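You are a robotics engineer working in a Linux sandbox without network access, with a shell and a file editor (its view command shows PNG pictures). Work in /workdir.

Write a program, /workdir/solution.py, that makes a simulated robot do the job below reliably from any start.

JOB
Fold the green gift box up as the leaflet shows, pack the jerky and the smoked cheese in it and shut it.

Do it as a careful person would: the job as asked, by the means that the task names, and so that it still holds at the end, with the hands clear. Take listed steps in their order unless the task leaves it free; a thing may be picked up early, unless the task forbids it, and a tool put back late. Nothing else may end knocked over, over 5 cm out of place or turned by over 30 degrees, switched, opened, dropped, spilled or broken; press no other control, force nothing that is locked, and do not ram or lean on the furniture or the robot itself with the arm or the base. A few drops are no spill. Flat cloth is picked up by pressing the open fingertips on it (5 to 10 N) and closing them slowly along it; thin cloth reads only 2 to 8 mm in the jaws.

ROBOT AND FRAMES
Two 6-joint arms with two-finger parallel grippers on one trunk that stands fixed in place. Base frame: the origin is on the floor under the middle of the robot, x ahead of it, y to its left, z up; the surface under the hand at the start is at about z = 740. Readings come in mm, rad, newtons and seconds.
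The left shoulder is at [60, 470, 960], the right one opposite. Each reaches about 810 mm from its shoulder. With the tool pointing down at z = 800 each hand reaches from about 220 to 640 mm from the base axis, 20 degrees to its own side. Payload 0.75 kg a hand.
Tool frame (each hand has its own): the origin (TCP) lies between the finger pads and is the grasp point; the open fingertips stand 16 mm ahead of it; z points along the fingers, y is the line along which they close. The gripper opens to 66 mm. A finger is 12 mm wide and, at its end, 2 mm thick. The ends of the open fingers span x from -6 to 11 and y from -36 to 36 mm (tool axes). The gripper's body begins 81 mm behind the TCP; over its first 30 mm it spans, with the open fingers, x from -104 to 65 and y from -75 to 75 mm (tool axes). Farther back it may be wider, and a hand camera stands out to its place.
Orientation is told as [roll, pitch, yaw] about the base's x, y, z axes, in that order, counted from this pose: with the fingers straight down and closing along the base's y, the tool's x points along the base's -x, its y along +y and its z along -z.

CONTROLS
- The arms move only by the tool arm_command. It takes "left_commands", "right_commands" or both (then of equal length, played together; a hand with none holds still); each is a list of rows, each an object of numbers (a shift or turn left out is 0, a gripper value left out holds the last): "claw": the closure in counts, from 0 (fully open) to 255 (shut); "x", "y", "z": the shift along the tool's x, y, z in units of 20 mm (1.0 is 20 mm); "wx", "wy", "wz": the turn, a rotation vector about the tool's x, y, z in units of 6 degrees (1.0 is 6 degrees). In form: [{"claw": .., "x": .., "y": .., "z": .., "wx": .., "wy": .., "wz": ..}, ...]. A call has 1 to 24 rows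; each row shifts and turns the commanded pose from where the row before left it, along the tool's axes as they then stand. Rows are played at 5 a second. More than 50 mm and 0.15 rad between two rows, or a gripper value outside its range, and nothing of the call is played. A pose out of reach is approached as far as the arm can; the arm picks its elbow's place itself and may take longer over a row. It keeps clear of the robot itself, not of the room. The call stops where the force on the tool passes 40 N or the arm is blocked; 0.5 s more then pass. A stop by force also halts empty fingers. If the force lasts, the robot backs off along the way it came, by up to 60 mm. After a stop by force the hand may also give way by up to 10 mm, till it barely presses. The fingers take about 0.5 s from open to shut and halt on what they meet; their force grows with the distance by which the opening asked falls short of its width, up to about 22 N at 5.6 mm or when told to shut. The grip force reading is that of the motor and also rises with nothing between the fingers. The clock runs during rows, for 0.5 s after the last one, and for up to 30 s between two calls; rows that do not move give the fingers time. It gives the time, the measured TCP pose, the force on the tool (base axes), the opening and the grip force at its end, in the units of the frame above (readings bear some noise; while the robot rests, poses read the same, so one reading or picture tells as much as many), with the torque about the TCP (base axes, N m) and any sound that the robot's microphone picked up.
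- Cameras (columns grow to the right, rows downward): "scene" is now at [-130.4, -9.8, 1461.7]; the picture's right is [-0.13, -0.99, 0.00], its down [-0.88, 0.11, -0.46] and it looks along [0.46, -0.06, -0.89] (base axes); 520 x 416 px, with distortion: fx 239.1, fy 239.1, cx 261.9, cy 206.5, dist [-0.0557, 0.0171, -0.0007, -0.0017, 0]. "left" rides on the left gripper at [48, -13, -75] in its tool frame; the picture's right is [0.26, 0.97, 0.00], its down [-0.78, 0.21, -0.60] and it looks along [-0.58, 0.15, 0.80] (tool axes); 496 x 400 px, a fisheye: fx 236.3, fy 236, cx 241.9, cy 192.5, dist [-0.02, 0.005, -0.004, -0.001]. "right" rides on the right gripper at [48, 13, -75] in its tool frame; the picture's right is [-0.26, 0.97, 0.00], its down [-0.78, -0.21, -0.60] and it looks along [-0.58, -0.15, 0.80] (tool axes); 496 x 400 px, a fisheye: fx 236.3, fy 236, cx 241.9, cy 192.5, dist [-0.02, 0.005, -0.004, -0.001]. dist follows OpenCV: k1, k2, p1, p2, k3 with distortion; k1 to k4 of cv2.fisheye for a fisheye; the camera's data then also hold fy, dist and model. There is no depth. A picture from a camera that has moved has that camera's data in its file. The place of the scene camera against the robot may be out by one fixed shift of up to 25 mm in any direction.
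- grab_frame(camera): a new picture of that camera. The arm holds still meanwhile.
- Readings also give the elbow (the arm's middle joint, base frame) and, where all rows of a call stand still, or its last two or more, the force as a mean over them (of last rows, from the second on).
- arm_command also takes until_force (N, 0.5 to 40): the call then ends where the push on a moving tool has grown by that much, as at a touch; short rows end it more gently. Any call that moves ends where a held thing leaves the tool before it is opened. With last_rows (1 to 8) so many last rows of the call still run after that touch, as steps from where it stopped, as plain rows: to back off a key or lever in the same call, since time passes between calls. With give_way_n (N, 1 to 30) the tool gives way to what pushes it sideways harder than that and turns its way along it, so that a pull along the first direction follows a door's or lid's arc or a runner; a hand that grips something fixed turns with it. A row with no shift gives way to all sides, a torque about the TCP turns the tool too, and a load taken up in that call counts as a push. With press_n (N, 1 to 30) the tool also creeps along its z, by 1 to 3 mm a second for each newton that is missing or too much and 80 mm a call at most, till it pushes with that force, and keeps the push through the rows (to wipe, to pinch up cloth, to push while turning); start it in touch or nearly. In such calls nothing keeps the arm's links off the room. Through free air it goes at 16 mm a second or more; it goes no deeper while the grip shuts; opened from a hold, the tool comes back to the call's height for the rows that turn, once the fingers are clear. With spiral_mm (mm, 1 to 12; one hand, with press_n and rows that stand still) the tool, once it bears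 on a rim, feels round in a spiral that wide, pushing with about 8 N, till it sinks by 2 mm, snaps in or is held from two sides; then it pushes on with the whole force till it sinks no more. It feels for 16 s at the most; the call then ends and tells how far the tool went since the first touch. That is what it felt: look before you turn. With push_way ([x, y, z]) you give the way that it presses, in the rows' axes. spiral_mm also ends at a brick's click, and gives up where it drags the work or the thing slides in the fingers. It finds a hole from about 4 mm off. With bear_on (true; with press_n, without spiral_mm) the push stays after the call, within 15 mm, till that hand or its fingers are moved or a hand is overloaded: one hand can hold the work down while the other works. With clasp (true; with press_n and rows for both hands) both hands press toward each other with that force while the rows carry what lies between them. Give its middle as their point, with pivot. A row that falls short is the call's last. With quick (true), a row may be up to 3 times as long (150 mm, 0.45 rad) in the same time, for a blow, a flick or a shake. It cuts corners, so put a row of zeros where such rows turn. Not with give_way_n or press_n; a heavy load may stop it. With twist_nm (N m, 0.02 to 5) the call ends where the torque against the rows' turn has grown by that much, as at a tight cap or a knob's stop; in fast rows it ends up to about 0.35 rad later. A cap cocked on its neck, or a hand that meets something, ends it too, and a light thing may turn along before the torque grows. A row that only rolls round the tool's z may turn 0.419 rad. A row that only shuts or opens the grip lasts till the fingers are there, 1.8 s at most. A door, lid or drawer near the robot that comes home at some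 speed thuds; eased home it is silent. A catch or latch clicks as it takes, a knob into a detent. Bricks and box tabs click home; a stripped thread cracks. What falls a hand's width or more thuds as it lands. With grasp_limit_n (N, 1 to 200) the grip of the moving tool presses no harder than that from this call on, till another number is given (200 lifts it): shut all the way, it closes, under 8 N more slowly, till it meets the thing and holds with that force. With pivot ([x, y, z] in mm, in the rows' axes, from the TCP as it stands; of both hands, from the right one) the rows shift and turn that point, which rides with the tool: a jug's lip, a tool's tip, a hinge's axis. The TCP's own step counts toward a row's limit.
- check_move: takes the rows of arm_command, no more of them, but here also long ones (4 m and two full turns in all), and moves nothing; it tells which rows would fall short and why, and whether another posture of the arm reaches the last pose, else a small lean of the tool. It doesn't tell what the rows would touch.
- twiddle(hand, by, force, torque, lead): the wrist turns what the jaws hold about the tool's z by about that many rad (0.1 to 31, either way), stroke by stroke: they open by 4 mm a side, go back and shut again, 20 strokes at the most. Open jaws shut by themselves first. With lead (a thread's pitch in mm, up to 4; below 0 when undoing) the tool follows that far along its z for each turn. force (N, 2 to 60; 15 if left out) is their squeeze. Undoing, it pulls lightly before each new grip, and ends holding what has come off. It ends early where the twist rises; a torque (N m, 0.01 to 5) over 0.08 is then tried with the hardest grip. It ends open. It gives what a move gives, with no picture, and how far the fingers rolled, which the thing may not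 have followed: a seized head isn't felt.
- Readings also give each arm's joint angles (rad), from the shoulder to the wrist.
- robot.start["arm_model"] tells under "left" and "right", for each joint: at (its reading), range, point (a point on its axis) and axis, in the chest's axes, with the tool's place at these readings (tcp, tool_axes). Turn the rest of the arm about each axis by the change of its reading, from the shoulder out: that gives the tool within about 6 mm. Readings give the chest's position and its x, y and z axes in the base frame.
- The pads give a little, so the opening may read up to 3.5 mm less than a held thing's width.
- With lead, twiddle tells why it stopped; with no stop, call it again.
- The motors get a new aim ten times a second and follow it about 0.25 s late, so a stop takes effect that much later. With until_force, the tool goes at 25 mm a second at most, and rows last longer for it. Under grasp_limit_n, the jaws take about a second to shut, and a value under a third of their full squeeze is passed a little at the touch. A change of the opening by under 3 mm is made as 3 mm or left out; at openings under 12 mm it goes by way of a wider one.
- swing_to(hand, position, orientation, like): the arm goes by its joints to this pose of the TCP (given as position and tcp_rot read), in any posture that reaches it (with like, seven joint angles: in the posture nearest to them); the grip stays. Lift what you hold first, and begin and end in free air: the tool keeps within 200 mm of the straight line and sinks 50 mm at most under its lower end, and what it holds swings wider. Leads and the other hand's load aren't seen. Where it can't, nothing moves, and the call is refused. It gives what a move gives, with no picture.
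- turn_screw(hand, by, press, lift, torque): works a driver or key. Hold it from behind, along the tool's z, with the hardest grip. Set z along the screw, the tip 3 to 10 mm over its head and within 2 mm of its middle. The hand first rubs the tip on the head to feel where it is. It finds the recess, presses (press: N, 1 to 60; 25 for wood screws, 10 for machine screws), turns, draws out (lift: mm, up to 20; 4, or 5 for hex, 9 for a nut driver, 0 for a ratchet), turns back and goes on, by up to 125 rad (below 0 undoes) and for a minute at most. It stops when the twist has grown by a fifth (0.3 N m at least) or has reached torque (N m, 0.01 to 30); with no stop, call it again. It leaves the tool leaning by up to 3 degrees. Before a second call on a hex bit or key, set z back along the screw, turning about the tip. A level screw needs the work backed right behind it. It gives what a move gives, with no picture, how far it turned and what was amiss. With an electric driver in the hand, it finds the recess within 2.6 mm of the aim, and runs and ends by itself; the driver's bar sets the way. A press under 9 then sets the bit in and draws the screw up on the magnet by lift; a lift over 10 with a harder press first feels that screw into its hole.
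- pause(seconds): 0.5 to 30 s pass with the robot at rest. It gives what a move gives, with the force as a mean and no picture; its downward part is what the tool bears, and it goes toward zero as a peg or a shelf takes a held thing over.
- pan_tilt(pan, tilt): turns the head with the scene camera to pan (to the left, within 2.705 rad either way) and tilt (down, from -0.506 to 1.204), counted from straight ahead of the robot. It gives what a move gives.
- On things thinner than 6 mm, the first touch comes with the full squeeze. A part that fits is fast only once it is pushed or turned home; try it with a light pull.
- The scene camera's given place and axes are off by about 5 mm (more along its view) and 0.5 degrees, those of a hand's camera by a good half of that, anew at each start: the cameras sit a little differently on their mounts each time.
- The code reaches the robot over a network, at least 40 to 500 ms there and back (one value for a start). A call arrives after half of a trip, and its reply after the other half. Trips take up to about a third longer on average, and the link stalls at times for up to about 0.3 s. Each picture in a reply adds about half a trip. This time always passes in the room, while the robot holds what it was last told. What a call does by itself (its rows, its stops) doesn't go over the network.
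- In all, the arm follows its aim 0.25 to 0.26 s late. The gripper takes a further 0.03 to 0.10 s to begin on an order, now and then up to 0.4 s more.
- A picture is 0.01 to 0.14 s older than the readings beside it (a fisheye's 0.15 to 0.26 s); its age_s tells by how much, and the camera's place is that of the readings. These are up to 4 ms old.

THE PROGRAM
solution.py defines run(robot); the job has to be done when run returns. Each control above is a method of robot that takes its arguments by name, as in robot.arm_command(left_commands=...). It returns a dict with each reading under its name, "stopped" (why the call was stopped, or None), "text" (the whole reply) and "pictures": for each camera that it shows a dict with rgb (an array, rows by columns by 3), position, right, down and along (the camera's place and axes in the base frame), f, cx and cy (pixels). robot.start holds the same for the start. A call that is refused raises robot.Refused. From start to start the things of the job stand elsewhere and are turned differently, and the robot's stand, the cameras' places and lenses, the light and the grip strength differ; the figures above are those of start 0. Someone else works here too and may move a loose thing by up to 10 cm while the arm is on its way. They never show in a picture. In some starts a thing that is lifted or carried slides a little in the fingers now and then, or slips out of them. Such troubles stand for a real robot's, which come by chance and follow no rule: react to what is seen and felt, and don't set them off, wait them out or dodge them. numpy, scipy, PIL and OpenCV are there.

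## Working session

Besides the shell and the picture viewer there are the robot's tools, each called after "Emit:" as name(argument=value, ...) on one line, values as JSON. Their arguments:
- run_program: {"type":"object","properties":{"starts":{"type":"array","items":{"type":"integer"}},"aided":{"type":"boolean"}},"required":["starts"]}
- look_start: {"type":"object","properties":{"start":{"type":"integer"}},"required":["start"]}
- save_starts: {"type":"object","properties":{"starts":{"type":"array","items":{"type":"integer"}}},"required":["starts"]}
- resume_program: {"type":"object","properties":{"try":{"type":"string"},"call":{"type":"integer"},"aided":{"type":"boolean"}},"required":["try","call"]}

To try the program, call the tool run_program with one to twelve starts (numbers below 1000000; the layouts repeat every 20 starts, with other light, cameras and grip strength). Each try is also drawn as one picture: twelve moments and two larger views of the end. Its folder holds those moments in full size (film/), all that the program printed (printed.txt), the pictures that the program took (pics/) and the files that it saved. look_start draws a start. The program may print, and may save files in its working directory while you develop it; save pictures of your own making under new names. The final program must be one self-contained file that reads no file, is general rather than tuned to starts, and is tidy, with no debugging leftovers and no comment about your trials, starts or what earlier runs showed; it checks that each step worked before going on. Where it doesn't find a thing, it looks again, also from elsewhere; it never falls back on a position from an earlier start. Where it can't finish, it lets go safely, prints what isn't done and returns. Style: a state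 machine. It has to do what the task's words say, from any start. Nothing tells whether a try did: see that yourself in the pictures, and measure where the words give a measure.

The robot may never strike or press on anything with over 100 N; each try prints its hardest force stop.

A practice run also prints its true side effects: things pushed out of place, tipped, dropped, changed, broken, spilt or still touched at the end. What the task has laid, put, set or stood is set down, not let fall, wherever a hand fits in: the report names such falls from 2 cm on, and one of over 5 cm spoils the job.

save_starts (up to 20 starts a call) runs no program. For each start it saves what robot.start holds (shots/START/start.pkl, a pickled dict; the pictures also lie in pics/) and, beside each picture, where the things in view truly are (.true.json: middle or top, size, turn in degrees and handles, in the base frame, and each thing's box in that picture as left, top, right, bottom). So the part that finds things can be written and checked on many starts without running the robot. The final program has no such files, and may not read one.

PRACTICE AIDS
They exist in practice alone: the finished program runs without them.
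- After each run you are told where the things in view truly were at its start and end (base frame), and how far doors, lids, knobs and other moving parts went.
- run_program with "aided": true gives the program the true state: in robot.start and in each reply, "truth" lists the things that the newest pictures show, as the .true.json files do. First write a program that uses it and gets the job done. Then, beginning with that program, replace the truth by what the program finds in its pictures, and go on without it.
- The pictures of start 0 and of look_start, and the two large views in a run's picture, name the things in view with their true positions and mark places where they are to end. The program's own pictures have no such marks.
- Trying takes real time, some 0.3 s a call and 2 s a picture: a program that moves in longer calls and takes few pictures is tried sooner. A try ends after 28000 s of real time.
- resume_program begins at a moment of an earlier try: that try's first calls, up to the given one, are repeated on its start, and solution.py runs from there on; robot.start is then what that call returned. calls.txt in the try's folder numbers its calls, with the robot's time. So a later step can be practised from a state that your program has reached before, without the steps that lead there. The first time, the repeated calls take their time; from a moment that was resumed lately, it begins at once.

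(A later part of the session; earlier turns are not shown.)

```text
truly, at the start (base frame, mm): green gift box middle [442.0, -16.0, 741.0], turned 12.0 degrees; jerky middle [332.0, -260.0, 750.0], turned 179.0 degrees; green gift box inside top [442.0, -14.0, 743.0], turned 12.0 degrees; smoked cheese middle [609.0, -287.0, 751.0], turned -98.0 degrees; green gift box left back ear middle [309.0, 65.0, 741.0], turned to 0.0 degrees (shut 90.0, open 0.0); breaker points middle [433.0, -513.0, 748.0], turned -90.0 degrees; green gift box back wall middle [419.0, 90.0, 741.0], turned to -0.0 degrees (shut 90.0, open 0.0); green gift box left side middle [332.0, -40.0, 741.0], turned to -0.0 degrees (shut 90.0, open 0.0); green gift box inner wall middle [478.0, -179.0, 741.0], turned to -0.0 degrees (shut 90.0, open 0.0); condenser middle [508.0, -513.0, 748.0], turned -90.0 degrees; green gift box left lid wing middle [296.0, 172.0, 741.0], turned to 0.0 degrees (shut 90.0, open 0.0); green gift box left front ear middle [355.0, -145.0, 741.0], turned to -0.0 degrees (shut 90.0, open 0.0); green gift box lid middle [397.0, 191.0, 741.0], turned to 0.0 degrees (shut 90.0, open 0.0); green gift box wall top middle [472.0, -151.0, 741.0], turned to -0.0 degrees (shut 90.0, open 0.0); green gift box front wall middle [465.0, -122.0, 741.0], turned to -0.0 degrees (shut 90.0, open 0.0); green gift box right back ear middle [530.0, 113.0, 741.0], turned to 0.0 degrees (shut 90.0, open 0.0)
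truly, at the end (base frame, mm): green gift box middle [354.0, -1.0, 741.0], turned -1.0 degrees; smoked cheese middle [384.0, 3.0, 754.0], turned -90.0 degrees; green gift box wall top middle [353.0, -80.0, 795.0], turned to 88.1 degrees (shut 90.0, open 0.0); green gift box front wall middle [353.0, -83.0, 768.0], turned to 89.5 degrees (shut 90.0, open 0.0); green gift box inner wall middle [353.0, -76.0, 769.0], turned to 91.2 degrees (shut 90.0, open 0.0); breaker points middle [433.0, -513.0, 748.0], turned -90.0 degrees; green gift box lid flap middle [353.0, -72.0, 771.0], turned to 87.8 degrees (shut 90.0, open 0.0); condenser middle [508.0, -513.0, 748.0], turned -90.0 degrees; green gift box lid middle [354.0, 5.0, 794.0], turned to 92.1 degrees (shut 90.0, open 0.0); green gift box left lid wing middle [271.0, 3.0, 773.0], turned to 88.0 degrees (shut 90.0, open 0.0); green gift box left side middle [267.0, 0.0, 768.0], turned to 89.3 degrees (shut 90.0, open 0.0); green gift box right lid wing middle [436.0, 1.0, 773.0], turned to 88.0 degrees (shut 90.0, open 0.0); breaker plate middle [459.0, -610.0, 749.0], turned -90.0 degrees; green gift box right side middle [440.0, -2.0, 768.0], turned to 89.3 degrees (shut 90.0, open 0.0); green gift box left back ear middle [297.0, 78.0, 768.0], turned to 89.6 degrees (shut 90.0, open 0.0); green gift box back wall middle [355.0, 81.0, 768.0], turned to 88.5 degrees (shut 90.0, open 0.0)
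truly, parts that move: green gift box left back ear turns from 90 (shut) to 0 (open) degrees: 0 at the start, -69.1 to 158.7 on the way, 89.6 at the end; green gift box back wall turns from 90 (shut) to 0 (open) degrees: -0 at the start, -1.8 to 90.5 on the way, 88.5 at the end; green gift box left side turns from 90 (shut) to 0 (open) degrees: -0 at the start, -0 to 158.1 on the way, 89.3 at the end; green gift box inner wall turns from 90 (shut) to 0 (open) degrees: -0 at the start, -0.2 to 126.1 on the way, 91.2 at the end; green gift box left lid wing turns from 90 (shut) to 0 (open) degrees: 0 at the start, 0 to 144.4 on the way, 88 at the end; green gift box left front ear turns from 90 (shut) to 0 (open) degrees: -0 at the start, -69.2 to 143.4 on the way, 89.6 at the end; green gift box lid turns from 90 (shut) to 0 (open) degrees: 0 at the start, -17.3 to 92.1 on the way, 92.1 at the end; green gift box wall top turns from 90 (shut) to 0 (open) degrees: -0 at the start, -1.2 to 89.3 on the way, 88.1 at the end
make_room: the jerky is not between the fingers
The box is folded, packed and shut.

start 109: the program ran to its end; ended at 1024 s after 580 calls; force stops 0; side effects: none; picture: runs/082_start109/film.png
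truly, at the start (base frame, mm): green gift box middle [357.0, 15.0, 741.0], turned -20.0 degrees; jerky middle [308.0, -310.0, 750.0], turned -88.0 degrees; green gift box inside top [358.0, 17.0, 743.0], turned -20.0 degrees; smoked cheese middle [414.0, -237.0, 751.0], turned -37.0 degrees; green gift box left side middle [251.0, 53.0, 741.0], turned to -0.0 degrees (shut 90.0, open 0.0); green gift box back wall middle [394.0, 117.0, 741.0], turned to -0.0 degrees (shut 90.0, open 0.0); green gift box front wall middle [321.0, -87.0, 741.0], turned to -0.0 degrees (shut 90.0, open 0.0); green gift box right side middle [464.0, -23.0, 741.0], turned to -0.0 degrees (shut 90.0, open 0.0); green gift box wall top middle [311.0, -115.0, 741.0], turned to -0.0 degrees (shut 90.0, open 0.0); green gift box left back ear middle [288.0, 155.0, 741.0], turned to 0.0 degrees (shut 90.0, open 0.0); green gift box left front ear middle [215.0, -48.0, 741.0], turned to -0.0 degrees (shut 90.0, open 0.0); green gift box right back ear middle [500.0, 78.0, 741.0], turned to 0.0 degrees (shut 90.0, open 0.0); green gift box right front ear middle [427.0, -124.0, 741.0], turned to -0.0 degrees (shut 90.0, open 0.0); green gift box inner wall middle [301.0, -143.0, 741.0], turned to -0.0 degrees (shut 90.0, open 0.0); green gift box lid middle [429.0, 214.0, 741.0], turned to 0.0 degrees (shut 90.0, open 0.0); breaker points middle [383.0, -513.0, 748.0], turned -90.0 degrees
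truly, at the end (base frame, mm): green gift box middle [363.0, -8.0, 741.0], turned 0.0 degrees; smoked cheese middle [392.0, 1.0, 754.0], turned 90.0 degrees; green gift box wall top middle [362.0, -86.0, 795.0], turned to 83.6 degrees (shut 90.0, open 0.0); breaker points middle [383.0, -513.0, 748.0], turned -90.0 degrees; green gift box front wall middle [362.0, -89.0, 768.0], turned to 89.5 degrees (shut 90.0, open 0.0); green gift box inner wall middle [362.0, -82.0, 769.0], turned to 95.5 degrees (shut 90.0, open 0.0); green gift box lid flap middle [362.0, -78.0, 772.0], turned to 87.3 degrees (shut 90.0, open 0.0); condenser middle [458.0, -513.0, 748.0], turned -90.0 degrees; green gift box lid middle [363.0, -1.0, 794.0], turned to 92.4 degrees (shut 90.0, open 0.0); green gift box left lid wing middle [280.0, -3.0, 774.0], turned to 88.0 degrees (shut 90.0, open 0.0); green gift box left side middle [276.0, -7.0, 768.0], turned to 89.3 degrees (shut 90.0, open 0.0); breaker plate middle [409.0, -610.0, 749.0], turned -90.0 degrees; green gift box right lid wing middle [445.0, -4.0, 774.0], turned to 88.0 degrees (shut 90.0, open 0.0); green gift box right side middle [449.0, -8.0, 768.0], turned to 89.3 degrees (shut 90.0, open 0.0); green gift box left back ear middle [306.0, 71.0, 768.0], turned to 89.4 degrees (shut 90.0, open 0.0); green gift box back wall middle [363.0, 75.0, 768.0], turned to 87.6 degrees (shut 90.0, open 0.0)
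truly, parts that move: green gift box left side turns from 90 (shut) to 0 (open) degrees: -0 at the start, -0 to 158.6 on the way, 89.3 at the end; green gift box back wall turns from 90 (shut) to 0 (open) degrees: -0 at the start, -1.8 to 90.5 on the way, 87.6 at the end; green gift box front wall turns from 90 (shut) to 0 (open) degrees: -0 at the start, -6.1 to 90.5 on the way, 89.5 at the end; green gift box right side turns from 90 (shut) to 0 (open) degrees: -0 at the start, -0 to 158.7 on the way, 89.3 at the end; green gift box wall top turns from 90 (shut) to 0 (open) degrees: -0 at the start, -3.5 to 88.6 on the way, 83.6 at the end; green gift box left back ear turns from 90 (shut) to 0 (open) degrees: 0 at the start, -70.5 to 159.9 on the way, 89.4 at the end; green gift box left front ear turns from 90 (shut) to 0 (open) degrees: -0 at the start, -70.5 to 145.6 on the way, 89.6 at the end; green gift box right back ear turns from 90 (shut) to 0 (open) degrees: 0 at the start, -70.7 to 160 on the way, 89.4 at the end
The box is folded, packed and shut.

start 110: the program ran to its end; ended at 1090 s after 605 calls; force stops 0; side effects: none; picture: runs/082_start110/film.png
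truly, at the start (base frame, mm): green gift box middle [362.0, 168.0, 741.0], turned -1.0 degrees; jerky middle [419.0, -137.0, 750.0], turned 114.0 degrees; green gift box inside top [362.0, 170.0, 743.0], turned -1.0 degrees; smoked cheese middle [544.0, -160.0, 751.0], turned -41.0 degrees; green gift box right side middle [475.0, 167.0, 741.0], turned to -0.0 degrees (shut 90.0, open 0.0); green gift box back wall middle [363.0, 276.0, 741.0], turned to -0.0 degrees (shut 90.0, open 0.0); green gift box right back ear middle [476.0, 274.0, 741.0], turned to 0.0 degrees (shut 90.0, open 0.0); green gift box front wall middle [361.0, 60.0, 741.0], turned to -0.0 degrees (shut 90.0, open 0.0); green gift box left side middle [249.0, 169.0, 741.0], turned to -0.0 degrees (shut 90.0, open 0.0); green gift box right front ear middle [474.0, 59.0, 741.0], turned to -0.0 degrees (shut 90.0, open 0.0); green gift box inner wall middle [360.0, 0.0, 741.0], turned to -0.0 degrees (shut 90.0, open 0.0); green gift box left back ear middle [250.0, 277.0, 741.0], turned to 0.0 degrees (shut 90.0, open 0.0); green gift box wall top middle [360.0, 30.0, 741.0], turned to -0.0 degrees (shut 90.0, open 0.0); green gift box lid middle [365.0, 379.0, 741.0], turned to 0.0 degrees (shut 90.0, open 0.0); green gift box right lid wing middle [467.0, 381.0, 741.0], turned to 0.0 degrees (shut 90.0, open 0.0); green gift box left front ear middle [248.0, 62.0, 741.0], turned to -0.0 degrees (shut 90.0, open 0.0)
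truly, at the end (base frame, mm): green gift box middle [359.0, -3.0, 741.0], turned -1.0 degrees; smoked cheese middle [391.0, 0.0, 754.0], turned 89.0 degrees; breaker points middle [433.0, -413.0, 748.0], turned -90.0 degrees; green gift box wall top middle [358.0, -81.0, 795.0], turned to 87.8 degrees (shut 90.0, open 0.0); green gift box front wall middle [358.0, -85.0, 768.0], turned to 89.5 degrees (shut 90.0, open 0.0); condenser middle [508.0, -413.0, 748.0], turned -90.0 degrees; green gift box inner wall middle [358.0, -77.0, 769.0], turned to 91.4 degrees (shut 90.0, open 0.0); green gift box lid flap middle [358.0, -73.0, 772.0], turned to 87.1 degrees (shut 90.0, open 0.0); breaker plate middle [459.0, -510.0, 749.0], turned -90.0 degrees; green gift box lid middle [359.0, 4.0, 794.0], turned to 92.7 degrees (shut 90.0, open 0.0); green gift box left side middle [272.0, -2.0, 768.0], turned to 89.3 degrees (shut 90.0, open 0.0); green gift box left lid wing middle [276.0, 2.0, 774.0], turned to 88.0 degrees (shut 90.0, open 0.0); green gift box right lid wing middle [442.0, 0.0, 774.0], turned to 88.7 degrees (shut 90.0, open 0.0); green gift box right side middle [446.0, -3.0, 768.0], turned to 89.3 degrees (shut 90.0, open 0.0); green gift box left back ear middle [302.0, 76.0, 768.0], turned to 89.5 degrees (shut 90.0, open 0.0); green gift box back wall middle [360.0, 80.0, 768.0], turned to 87.6 degrees (shut 90.0, open 0.0)
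truly, parts that move: green gift box right side turns from 90 (shut) to 0 (open) degrees: -0 at the start, -0 to 158.2 on the way, 89.3 at the end; green gift box back wall turns from 90 (shut) to 0 (open) degrees: -0 at the start, -1.7 to 90.5 on the way, 87.6 at the end; green gift box right back ear turns from 90 (shut) to 0 (open) degrees: 0 at the start, -68.9 to 159.1 on the way, 89.5 at the end; green gift box front wall turns from 90 (shut) to 0 (open) degrees: -0 at the start, -5.7 to 90.5 on the way, 89.5 at the end; green gift box left side turns from 90 (shut) to 0 (open) degrees: -0 at the start, -0 to 151.4 on the way, 89.3 at the end; green gift box right front ear turns from 90 (shut) to 0 (open) degrees: -0 at the start, -69 to 145.5 on the way, 89.6 at the end; green gift box inner wall turns from 90 (shut) to 0 (open) degrees: -0 at the start, -0.3 to 124.3 on the way, 91.4 at the end; green gift box left back ear turns from 90 (shut) to 0 (open) degrees: 0 at the start, -46 to 160.3 on the way, 89.5 at the end
The box is folded, packed and shut.

start 111: the program ran to its end; ended at 974 s after 568 calls; force stops 0; side effects: none; picture: runs/082_start111/film.png
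truly, at the start (base frame, mm): green gift box middle [418.0, 87.0, 741.0], turned -4.0 degrees; jerky middle [390.0, -183.0, 750.0], turned 19.0 degrees; green gift box inside top [418.0, 89.0, 743.0], turned -4.0 degrees; smoked cheese middle [534.0, -140.0, 751.0], turned 24.0 degrees; green gift box left side middle [305.0, 96.0, 741.0], turned to -0.0 degrees (shut 90.0, open 0.0); green gift box left back ear middle [314.0, 203.0, 741.0], turned to 0.0 degrees (shut 90.0, open 0.0); green gift box left front ear middle [297.0, -11.0, 741.0], turned to -0.0 degrees (shut 90.0, open 0.0); green gift box inner wall middle [405.0, -80.0, 741.0], turned to -0.0 degrees (shut 90.0, open 0.0); green gift box back wall middle [426.0, 195.0, 741.0], turned to -0.0 degrees (shut 90.0, open 0.0); green gift box front wall middle [410.0, -21.0, 741.0], turned to -0.0 degrees (shut 90.0, open 0.0); green gift box wall top middle [408.0, -51.0, 741.0], turned to -0.0 degrees (shut 90.0, open 0.0); breaker points middle [433.0, -463.0, 748.0], turned -90.0 degrees; green gift box right side middle [531.0, 79.0, 741.0], turned to -0.0 degrees (shut 90.0, open 0.0); green gift box left lid wing middle [332.0, 309.0, 741.0], turned to 0.0 degrees (shut 90.0, open 0.0); condenser middle [508.0, -463.0, 748.0], turned -90.0 degrees; green gift box right front ear middle [523.0, -29.0, 741.0], turned to -0.0 degrees (shut 90.0, open 0.0)
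truly, at the end (base frame, mm): green gift box middle [353.0, -5.0, 741.0], turned -1.0 degrees; smoked cheese middle [384.0, 0.0, 754.0], turned 90.0 degrees; breaker points middle [433.0, -463.0, 748.0], turned -90.0 degrees; green gift box wall top middle [352.0, -84.0, 795.0], turned to 88.1 degrees (shut 90.0, open 0.0); green gift box front wall middle [352.0, -87.0, 768.0], turned to 89.5 degrees (shut 90.0, open 0.0); green gift box inner wall middle [352.0, -80.0, 769.0], turned to 91.1 degrees (shut 90.0, open 0.0); green gift box lid flap middle [352.0, -75.0, 771.0], turned to 87.0 degrees (shut 90.0, open 0.0); condenser middle [508.0, -463.0, 748.0], turned -90.0 degrees; breaker plate middle [459.0, -560.0, 749.0], turned -90.0 degrees; green gift box lid middle [353.0, 2.0, 794.0], turned to 92.8 degrees (shut 90.0, open 0.0); green gift box left side middle [267.0, -3.0, 768.0], turned to 89.4 degrees (shut 90.0, open 0.0); green gift box left lid wing middle [271.0, 0.0, 773.0], turned to 88.0 degrees (shut 90.0, open 0.0); green gift box right lid wing middle [436.0, -3.0, 773.0], turned to 88.0 degrees (shut 90.0, open 0.0); green gift box right side middle [440.0, -7.0, 768.0], turned to 89.4 degrees (shut 90.0, open 0.0); green gift box back wall middle [355.0, 78.0, 768.0], turned to 87.7 degrees (shut 90.0, open 0.0); green gift box right back ear middle [412.0, 72.0, 768.0], turned to 89.5 degrees (shut 90.0, open 0.0)
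truly, parts that move: green gift box left side turns from 90 (shut) to 0 (open) degrees: -0 at the start, -0 to 157.4 on the way, 89.4 at the end; green gift box left back ear turns from 90 (shut) to 0 (open) degrees: 0 at the start, -66.7 to 159.8 on the way, 89.5 at the end; green gift box left front ear turns from 90 (shut) to 0 (open) degrees: -0 at the start, -66.8 to 143.8 on the way, 89.6 at the end; green gift box inner wall turns from 90 (shut) to 0 (open) degrees: -0 at the start, -0.1 to 126.5 on the way, 91.1 at the end; green gift box back wall turns from 90 (shut) to 0 (open) degrees: -0 at the start, -1.8 to 90.5 on the way, 87.7 at the end; green gift box front wall turns from 90 (shut) to 0 (open) degrees: -0 at the start, -4.5 to 90.6 on the way, 89.5 at the end; green gift box wall top turns from 90 (shut) to 0 (open) degrees: -0 at the start, -3.4 to 89.3 on the way, 88.1 at the end; green gift box right side turns from 90 (shut) to 0 (open) degrees: -0 at the start, -0 to 157.8 on the way, 89.4 at the end
pack: the jerky is not between the fingers
The box is folded, packed and shut.
```

```bash
cd /workdir; ls runs/082_start104 runs/082_start104/film | tr '\n' ' '; ls runs/082_start104/pics | grep png | tail -14 | tr '\n' ' '
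```

```text
runs/082_start104: calls.txt film film.png pics printed.txt solution.py  runs/082_start104/film: 00_0s.png 01_43s.png 02_90s.png 03_151s.png 04_201s.png 05_313s.png 06_432s.png 07_534s.png 08_601s.png 09_829s.png 10_929s.png 11_1089s.png 560_right.png 567_scene.png 576_right.png 579_right.png 581_scene.png 584_right.png 601_right.png 603_scene.png 606_right.png 613_scene.png 622_right.png 625_left.png 658_right.png 674_right.png 
```

View /workdir/runs/082_start104/film.png

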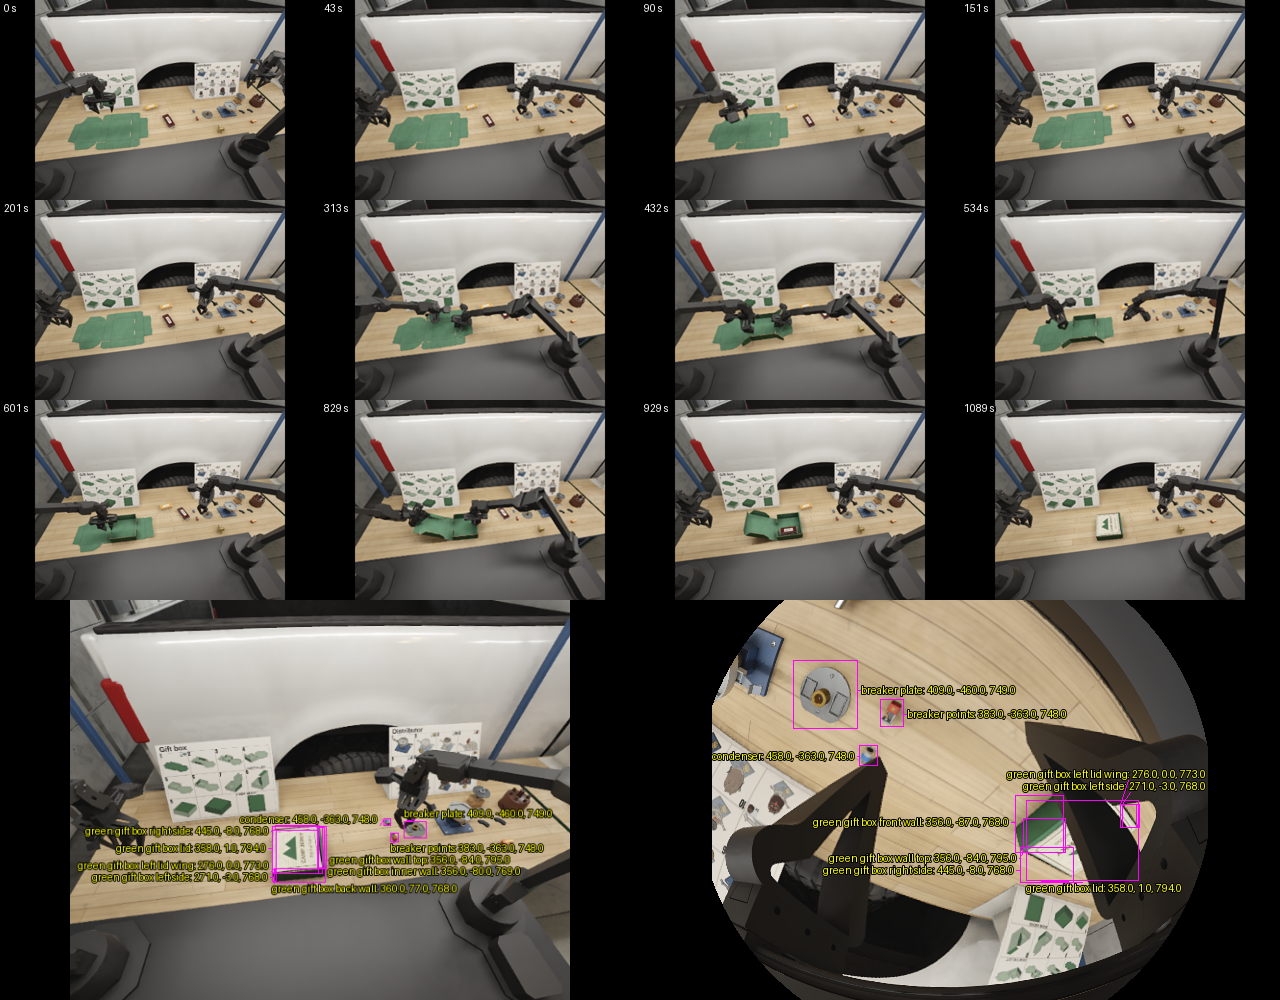

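```bash
cd /workdir; cat > dev/ends.py <<'E'
import sys,glob,cv2,numpy as np
ims=[]
for r in sorted(glob.glob(f'/workdir/runs/{sys.argv[1]}')):
    ps=sorted(glob.glob(r+'/pics/*.png'),key=lambda p:int(p.split('/')[-1].split('_')[0]))
    k=max(i for i,p in enumerate(ps) if p.endswith('left.png'))
    a=[p for p in ps[:k] if p.endswith('right.png')][-1]; b=ps[-1]
    t=[cv2.imread(p)[::-1,::-1][40:300,110:370].copy() for p in (a,b)]
    t=np.hstack(t); t=(255*(t/255.)**0.8).astype(np.uint8); cv2.putText(t,r.split('start')[-1],(5,20),0,.6,(0,0,255),2); ims.append(t)
while len(ims)%3: ims.append(ims[0]*0)
cv2.imwrite('/workdir/v.png',np.vstack([np.hstack(ims[i:i+3]) for i in range(0,len(ims),3)]))
E
python3 dev/ends.py '082_*'
```

```text
(no output)
```

View /workdir/v.png

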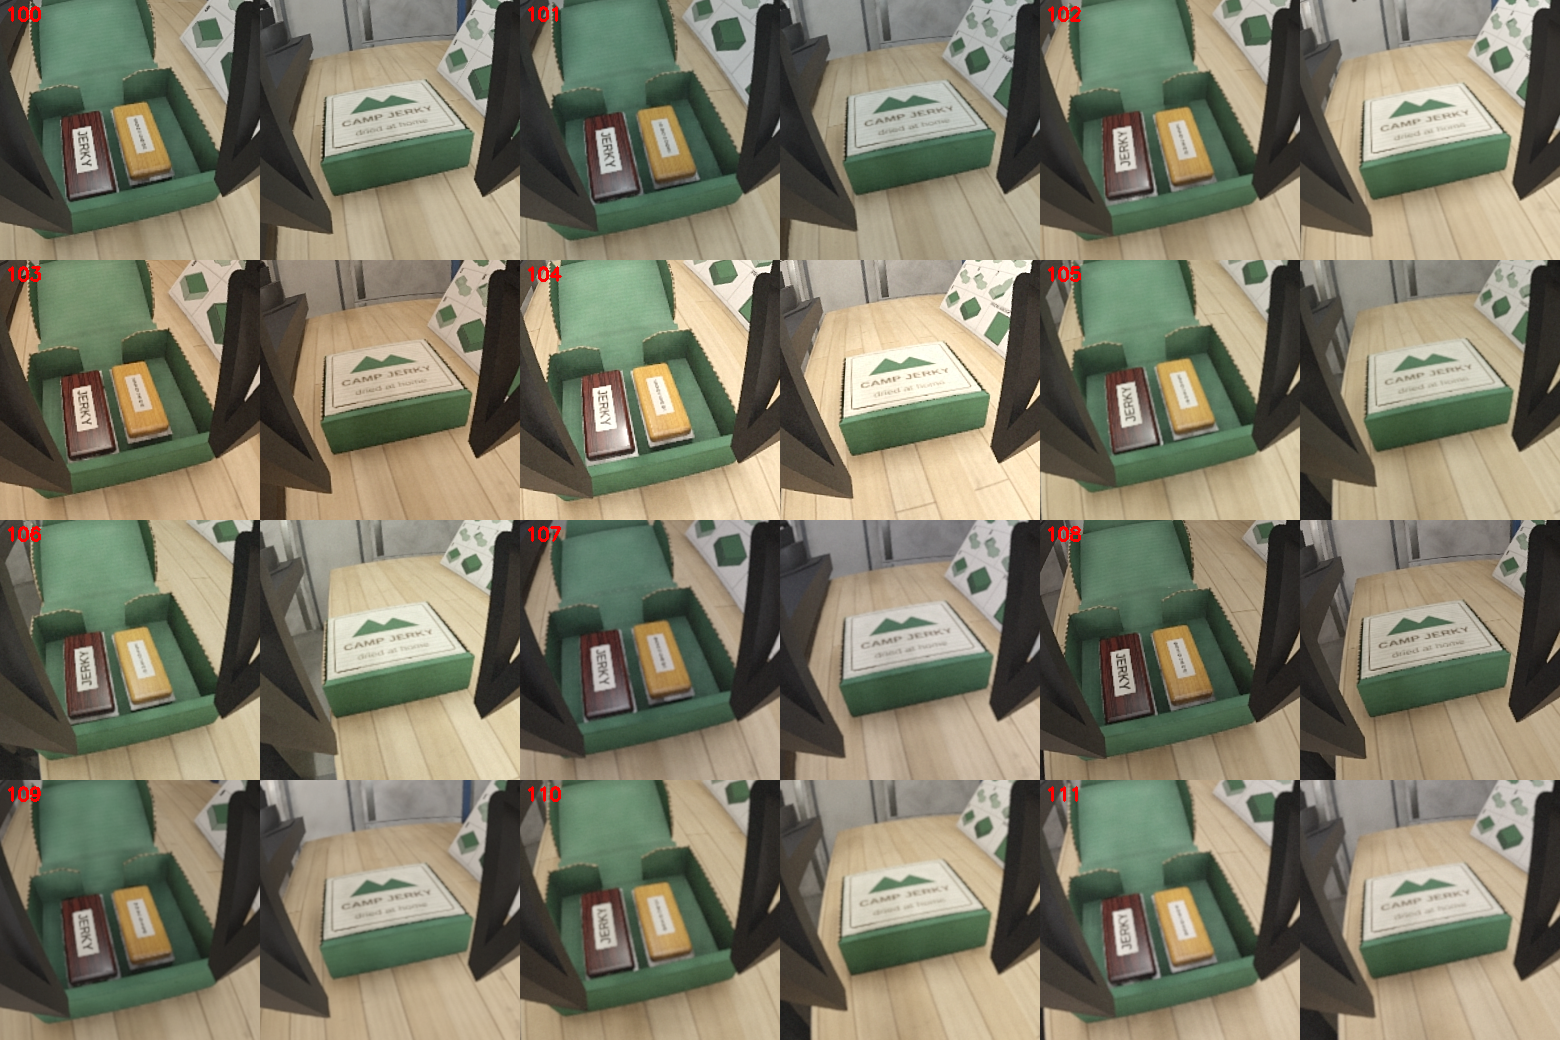

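```bash
cd /workdir; sed -n 1,38p dev/parts/4_job.py; awk '/def calibrate/,/def crease_front/' dev/parts/4_job.py
```

```text
# ---------------------------------------------------------------- the job

def facing(azimuth, lean_azimuth=0, lean=0):
    """Tool axes whose camera looks down toward an azimuth, the wrist then leaning as told."""
    return turn(heading(lean_azimuth + 90), lean) @ tool(-Z, heading(azimuth + 90))


def over_front(u, v, z, lean, gap, force=NO_FORCE, pitch=0, finger=-1):
    """A way for the right hand, leaning back from the front wall, by its outer or inner fingertip."""
    axes = leaning(-90, lean, V)
    return by_finger(vec(u, v, z), turn(axes[:, 1], -pitch) @ axes, gap, finger, force)


def astride_front(u, z, gap, down=0, pitch=6, tilt=0):
    """A way astride the finished front wall, which may tip the box about the wall's foot."""
    way, tipped, foot = over_front(u, -78.3 - gap / 2, z, 0, gap, -down * Z, pitch), turn(U, tilt), -83.1 * V
    return way._replace(point=foot + tipped @ (way.point - foot), axes=tipped @ way.axes)


def behind_lid(v, z, elevation, force=NO_FORCE):
    """A way for the open left hand behind the lid, by its upper fingertip."""
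    return by_finger(vec(0, v, z), from_behind(elevation), OPEN, -1, force)


def against_lid(ajar, force=NO_FORCE):
    """The same with that fingertip on the lid, which stands ajar by so many degrees.

    The lower fingertip passes well behind the lid's hinge and ends against the back wall.
    """
    point = on_lid(90, 90 - ajar, 187) - 2.5 * rising(270 - ajar)
    return behind_lid(point[1], point[2], np.interp(ajar, [28, 42, 84], [55, 60, 25]), force)


def on_top_of_lid(v, z, down=0):
    """A way for the shut right hand over the front of the lowered lid."""
    return Way(vec(0, v, z), leaning(-90, 30, V), -down * Z, 0)


    def calibrate(self, hand):
        """Looks at the flat blank from many sides with one hand."""
        rig, arm = self.rig, self.left if hand == "left" else self.right
        if arm is self.left:
            middle = max(self.box.pose[1] + 90, 120)
            views = [(290, 150, 220, facing(-50)), (280, 0, 140, facing(10)), (330, -70, 130, facing(80)),
                     (300, 150, 120, facing(0, 90, 50)), (330, 130, 120, facing(-90, 90, -10)),
                     (360, 140, 120, facing(-170, 90, 40)), (370, 0, 130, facing(-170))]
        else:
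            middle = min(self.box.pose[1] - 130, -60)
            views = [(300, -80, 220, facing(60)), (290, 40, 130, facing(10)), (330, 130, 130, facing(-60, -100, 20)),
                     (290, 0, 100, facing(0, -90, 45)), (330, -20, 110, facing(90, -90, 10)),
                     (370, 20, 110, facing(160, -90, 35)), (370, 20, 130, facing(140))]
        seen = 0
        for x, y, z, axes in views:
            rig.use(vec(0, middle, 0))
            seen += self.look(arm, Way(vec(x, y, z), axes), needed=False)
        if seen < 4:
            raise Trouble(f"the {hand} camera saw too little of the blank")
        self.rest(arm)

    def set_finger_on_blank(self, arm):
        """Presses the left fingertips on the flat lid or the right ones on the flat front wall."""
        rig = self.rig
        v, axes = (200, tool(-Z, U)) if arm is self.left else (-110, leaning(-110, 28, -U))
        rig.use(self.box.pose)
        u = np.clip(350 - rig.to_base(Way(v * V, axes))[0][0], -55, 55)
        self.look(arm, Way(vec(u, v, 90), rig.rotation.T @ axes, gap=OPEN))
        height = CARD + max(6 * axes[2, 0], -11 * axes[2, 0])
        way = Way(vec(u, v, height), rig.rotation.T @ axes, gap=0)
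        rig.go(arm, [shifted(way, 50 * Z)], wait=0)
        rig.press(arm, way, 10)
        self.box.touched(arm.name, arm.q, TABLE + height)

    def find_leaflet(self):
        """The x of the foot of the leaflet that stands behind the box."""
        view, xs = self.rig.picture("scene"), np.arange(420.0, 700, 3)
        paper = self.box.from_above(view, view.white, xs, np.arange(0.0, 400, 8), 0) > 0.6
        paper = cv2.erode(paper.astype(np.uint8), np.ones((5, 1)), anchor=(0, 0))
        feet = np.where(paper.any(0), xs[paper.argmax(0)], xs[-1])
        return np.percentile(feet, 12)

    # ---- moving the box

    def drag_blank(self, x, y):
        """Slides the blank over the table with a fingertip of each hand."""
        rig, force = self.rig, 10
        for arm in rig.arms:
            self.set_finger_on_blank(arm)
        start, goal = self.box.pose, vec(x, y, 0)
        count = int(np.linalg.norm((goal - start) * [1, 1, 3.5]) / 12) + 1
        paths = []
        for arm in rig.arms:
            rig.use(start)
            spot, (last, axes), path = rig.felt(arm), arm.tip(arm.aim), []
            for t in np.arange(1, count + 1) / count:
                rig.use(start + (goal - start) * t)
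                point = rig.to_base(Way(spot, axes))[0]
                path.append(Way(point - TABLE * Z, axes, force * (0.45 * unit((point - last) * [1, 1, 0] + 1e-9) - Z)))
                last, arm.pressing = point, False
            paths.append(path + [path[-1]._replace(force=-force * Z), path[-1]._replace(force=NO_FORCE)])
        rig.use(vec(0, 0, 0))
        self.box.expect_pose(goal)
        rig.go_both(*paths, wait=0)
        rig.go_both(*([shifted(rig.here(arm), 110 * Z)] for arm in rig.arms), wait=0)
        self.rest(self.right)

    def carry_by_side(self, x, y):
        """Shifts the half folded box with the left hand, by its near side."""
        rig, left = self.rig, self.left
        way = Way(vec(-SIDE_HINGE, 30, 28), tool(-Z, -U))
        rig.travel(left, shifted(way, 55 * Z)._replace(gap=50), wait=0)
        rig.go(left, [way])
        if rig.grip(left, 15) < 1:
            raise Trouble("the side is not between the fingers")
        rig.go(left, [shifted(way, 3 * Z)], wait=0)
        self.box.expect_pose(vec(x, y, 0))
        rig.use(self.box.pose)
        rig.go(left, [shifted(way, 3 * Z), way], 15)
        rig.open(left, 50)
        rig.lift(left, 55)

    def carry_by_front(self, x, y):
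        """Shifts the box by its front wall, which the right hand holds."""
        rig = self.rig
        way = rig.here(self.right)
        self.box.expect_pose(vec(x, y, 0))
        rig.go(self.right, [way], wait=0)
        rig.use(self.box.pose)
        rig.go(self.right, [way], 15)

    def bring_to(self, x, y, unsure=()):
        """Looks at the open box and shifts it until it lies square at x, y."""
        for _ in range(3):
            self.overlook(unsure)
            if self.is_at(x, y):
                return
            if ("raise_side", NEAR) in self.done:
                self.carry_by_side(x, y)
            else:
                self.drag_blank(x, y)
        raise Trouble("the box does not stay where it is put")

    def side_station(self, su):
        """The far side is folded well before the leaflet, the near one well off the robot's base."""
        return (np.clip(self.leaflet - 185, 310, 385) if su == FAR else 389), self.SIDES_Y

    def lay_out(self):
        self.leaflet = self.find_leaflet()
        self.drag_blank(*self.side_station(FAR))
        self.overlook()
        self.look(self.left, Way(vec(0, -167, 90), tool(-Z, V)), needed=False)
        self.look(self.left, Way(vec(100, 50, 90), tool(-Z, U)), needed=False)
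        self.rest(self.left)
        self.look(self.right, Way(vec(-40, -250, 100), leaning(-90, 40, V), gap=OPEN), needed=False)
        self.rest(self.right)
        self.box.observe(self.rig.picture("scene"))
        self.box.end_calibration()

    # ---- the sides and their ears

    def lever_up(self, hinge, outward, length, jaws, inset, start, top):
        """Bends a flat panel up: one fingertip presses inside its hinge, the other tips its edge.

        Tells whether the edge has stayed between the fingers.
        """
        rig, left, force = self.rig, self.left, 18

        def opened(roll, gap=OPEN, down=0):
            axes = tool(sin(roll) * outward - cos(roll) * Z, jaws * (cos(roll) * outward + sin(roll) * Z))
            return by_finger(hinge - inset * outward + CARD * Z, axes, gap, -jaws, -down * Z)

        def squeezing(roll, down):
            way = opened(roll, np.interp(roll, rolls, gaps), down)
            return way._replace(gap=0, force=way.force - 5 * outward)

        angles = np.arange(start, 110.0)
        along, up = length * cos(angles) + inset, length * sin(angles) - CARD / 2
        depth = along[0] * sin(2) + up[0] * cos(2)
        gaps = np.sqrt(along ** 2 + up ** 2 - depth ** 2)
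        rolls = np.degrees(np.arctan2(up, along) - np.arctan2(depth, gaps))
        rig.press(left, opened(-2), force)
        rig.go(left, [squeezing(-2, force)], 1.5, wait=2, grasp_limit_n=10)
        rig.go(left, [squeezing(roll, force - max(roll, 0) / 12)
                      for roll in np.linspace(-2, top, top // 4 + 2)[1:]], wait=3)
        held = 45 < left.opening < 64
        rig.go(left, [squeezing(top, 5), opened(top, down=2)], wait=0)
        left.pressing = False
        rig.go(left, [shifted(opened(roll), min(8, 4 + 4 * i) * Z)
                      for i, roll in enumerate(np.linspace(top, -2, top // 6 + 2))], angle=0.14, wait=0)
        return held

    def prise(self, panel, first, further):
        """Levers a panel up twice, and anew for each time that it slips. Tells whether it has risen."""
        held = 0
        for angles in (first, further, further, further):
            if held < 2:
                held += self.lever_up(*panel, *angles)
        return held > 0

    def loosen_inner_wall(self):
        """Bends the inner wall up a little, so that a finger can get under it later."""
        self.bring_to(*self.side_station(FAR))
        hinge = INNER_HINGE * V
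        self.approach(self.left, Way(hinge + [0, -26, 90], tool(-Z, V), gap=OPEN))
        if not self.prise((hinge, -V, INNER_HEIGHT, -1, 8), (0, 30), (7, 42)):
            raise Trouble("the inner wall keeps slipping off the finger")
        self.rig.lift(self.left, 80)
        self.box.expect("inner", 16)

    def sweep_side(self, su, start, top):
        """Pushes a side over with the outer fingertip, so far that it springs back to upright."""
        rig, left, outward = self.rig, self.left, su * U
        hinge, axes = su * SIDE_HINGE * U + 50 * V, tool(-Z, outward)

        def pushing(angle, share=1):
            normal = cos(angle) * Z - sin(angle) * outward
            force = np.interp(angle, [start, start + 10, 90, 132, 150], [1, 3, 3, 5, 9])
            if angle <= 90:
                point = (SIDE_HEIGHT * cos(angle) + 1.5) * outward + max(3, SIDE_HEIGHT * sin(angle) - 13) * Z
                return by_finger(hinge + point, axes, OPEN, 1, -share * force * outward)
            point = (SIDE_HEIGHT - 13) * (cos(angle) * outward + sin(angle) * Z) + 1.5 * (Z - normal)
            return by_finger(hinge + point, axes, OPEN, 1, share * force * normal)

        rig.go(left, [pushing(a) for a in np.linspace(start, 90, 8)], 10, wait=0)
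        rig.go(left, [pushing(a) for a in (100, 112, 124, 135, 142, 147, top)], 10, wait=2)
        rig.pause(3)
        clear = by_finger(hinge + 16 * outward + (SIDE_HEIGHT + 15) * Z, axes, OPEN, 1)
        rig.go(left, [pushing(a, 0) for a in (130, 110, 90)] + [clear], 15, wait=0)

    def raise_side(self, su):
        """Levers a side off the table and sweeps it over. From above, a flat one may look half raised."""
        rig, left, side, outward = self.rig, self.left, ("side", su), su * U
        hinge, axes = su * SIDE_HINGE * U + 50 * V, tool(-Z, outward)
        hold = Way(vec(0, -65, CARD), leaning(-105, 40, V), gap=0)
        above = Way(hinge - 10 * outward + 95 * Z, axes, gap=OPEN)
        self.bring_to(*self.side_station(su))
        rig.travel(left, above, wait=0)
        rig.travel(self.right, shifted(hold, 67 * Z), wait=0)
        rig.press(self.right, hold, 20)
        self.approach(left, above, [side])
        for top in (152, 156, 160):
            angle = self.box.angle(side)
            if angle > 85:
                break
            self.box.expect(side, angle, 20)
            if angle < 60:
                rig.go(left, [shifted(above, 35 * outward - 40 * Z)], wait=0)
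                self.prise((hinge, outward, SIDE_HEIGHT, 1, 7), (0, 24), (11, 36))
                angle = 20
            else:
                beside = hinge + (SIDE_HEIGHT * cos(angle) + 10) * outward
                rig.go(left, [by_finger(beside + z * Z, axes, OPEN, 1)
                              for z in (70, max(5, SIDE_HEIGHT * sin(angle) - 14))], 15)
            self.sweep_side(su, min(angle + 5, 80), top)
            self.box.expect(side, 88)
            for sv in (FRONT, BACK):
                self.box.expect(("ear", su, sv), -20, 10)
            self.look(left, shifted(above, -20 * outward), [side])
        rig.lift(self.right, 60)
        rig.travel(self.right, shifted(hold, vec(0, -160, 80)), wait=0)
        if self.box.angle(side) < 83:
            raise Trouble(f"a side stands at only {self.box.angle(side):.0f} degrees")

    def fold_ear(self, su, sv):
        """Turns an ear in; a back one so far that the back wall can later rise past it."""
        rig, left, ear = self.rig, self.left, ("ear", su, sv)
        top, radius, height = (152, 34, 32) if sv == FRONT else (165, 42, 37)

        def holding(angle, up=0, gap=None):
            along = cos(angle) * sv * V - sin(angle) * su * U
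            return Way(vec(su * SIDE_HINGE, sv * EAR_HINGE, height + up) + radius * along,
                       tool(-Z, np.cross(su * along, Z)), gap=gap)

        start = self.box.angle(ear) if self.box.angle(ear) > 25 else -22
        rig.travel(left, holding(start, 45, 52), wait=0)
        rig.go(left, [holding(start)])
        if rig.grip(left, 15) < 1:
            raise Trouble("an ear is not between the fingers")
        rig.go(left, [holding(a) for a in np.linspace(start, top, int((top - start) / 8) + 2)[1:]], angle=0.142)
        rig.pause(3)
        held = left.opening > 1
        rig.go(left, [holding(a) for a in np.linspace(top, 90, 11)[1:]], angle=0.142, wait=0)
        rig.open(left, 30)
        rig.lift(left, 45)
        self.box.expect(ear, top / 2 + 9 if held else 40, 3 if held else 20)
        if not held:
            raise Trouble("an ear slipped out of the fingers")

    def fold_ears(self, su):
        rig, ears = self.rig, [("ear", su, sv) for sv in (FRONT, BACK)]
        x = max(self.work_x, 349) if su == NEAR else self.work_x
        self.bring_to(x, self.SIDES_Y, unsure=ears)
        hold = Way(vec(max(-su * 65, 290 - x), -178, CARD), leaning(-85, 29, heading(-su * 42)), gap=0)
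        rig.travel(self.right, shifted(hold, 50 * Z), wait=0)
        rig.press(self.right, hold, 18)
        for ear in ears:
            if self.box.angle(ear) < 78:
                self.fold_ear(*ear[1:])
        self.box.expect("inner", 7)
        rig.lift(self.right, 50)
        rig.go(self.right, [shifted(rig.here(self.right), vec(su * 40, -90, 40))], wait=0)

    # ---- the double front wall

    def hold_floor(self):
        """Has the left hand hold the box down at the place where the front wall is folded."""
        if not self.left.pressing:
            way = Way(vec(0, 22, CARD), leaning(90, 33, V), gap=0)
            self.make_room()
            self.bring_to(self.front_x, self.WALLS_Y, ["front", "inner"])
            self.rig.travel(self.left, shifted(way, 87 * Z), wait=0)
            self.rig.press(self.left, way, 24)

    def front_folds(self):
        """The front wall's angle and the inner wall's slope."""
        return self.box.angle("front"), sum(self.box.angle(hinge) for hinge in ("front", "top", "inner"))

    def get_under_inner_wall(self):
        """Slips a fingertip under the low inner wall and lifts that until it lies along the finger.

        The card's edge sticks on the pad, so the finger goes deeper only as the wall rises.
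        """
        rig, right, gap = self.rig, self.right, 58
        self.approach(right, Way(vec(-40, -240, 110), leaning(-90, 35, V), gap=OPEN), ["inner"])

        def skimming(v, z):
            return over_front(0, v, z, 50, gap)

        def under(front, reach, below, lean, gap, force=0):
            point = on_inner_wall(front, 3, 11, reach, CARD / 2 + below)
            return over_front(*point, lean, gap, force * rising(80 - front))

        rig.travel(right, skimming(-208, 50), wait=0)
        rig.go(right, [skimming(-208, 14), skimming(-206, 2)], 10)
        rig.go(right, [skimming(-196, 3.5), skimming(-184, 4.5), under(8, 38, 4.5, 49, gap, 2),
                       under(20, 30, 3.5, 46, gap, 2), under(30, 22, 0, 44, gap, 2)], 8)
        rig.go(right, [under(30, 22, 0, 44, g) for g in [*np.arange(gap - 11, 2, -11), 0]], wait=3, grasp_limit_n=200)

    def crease_front(self):
```

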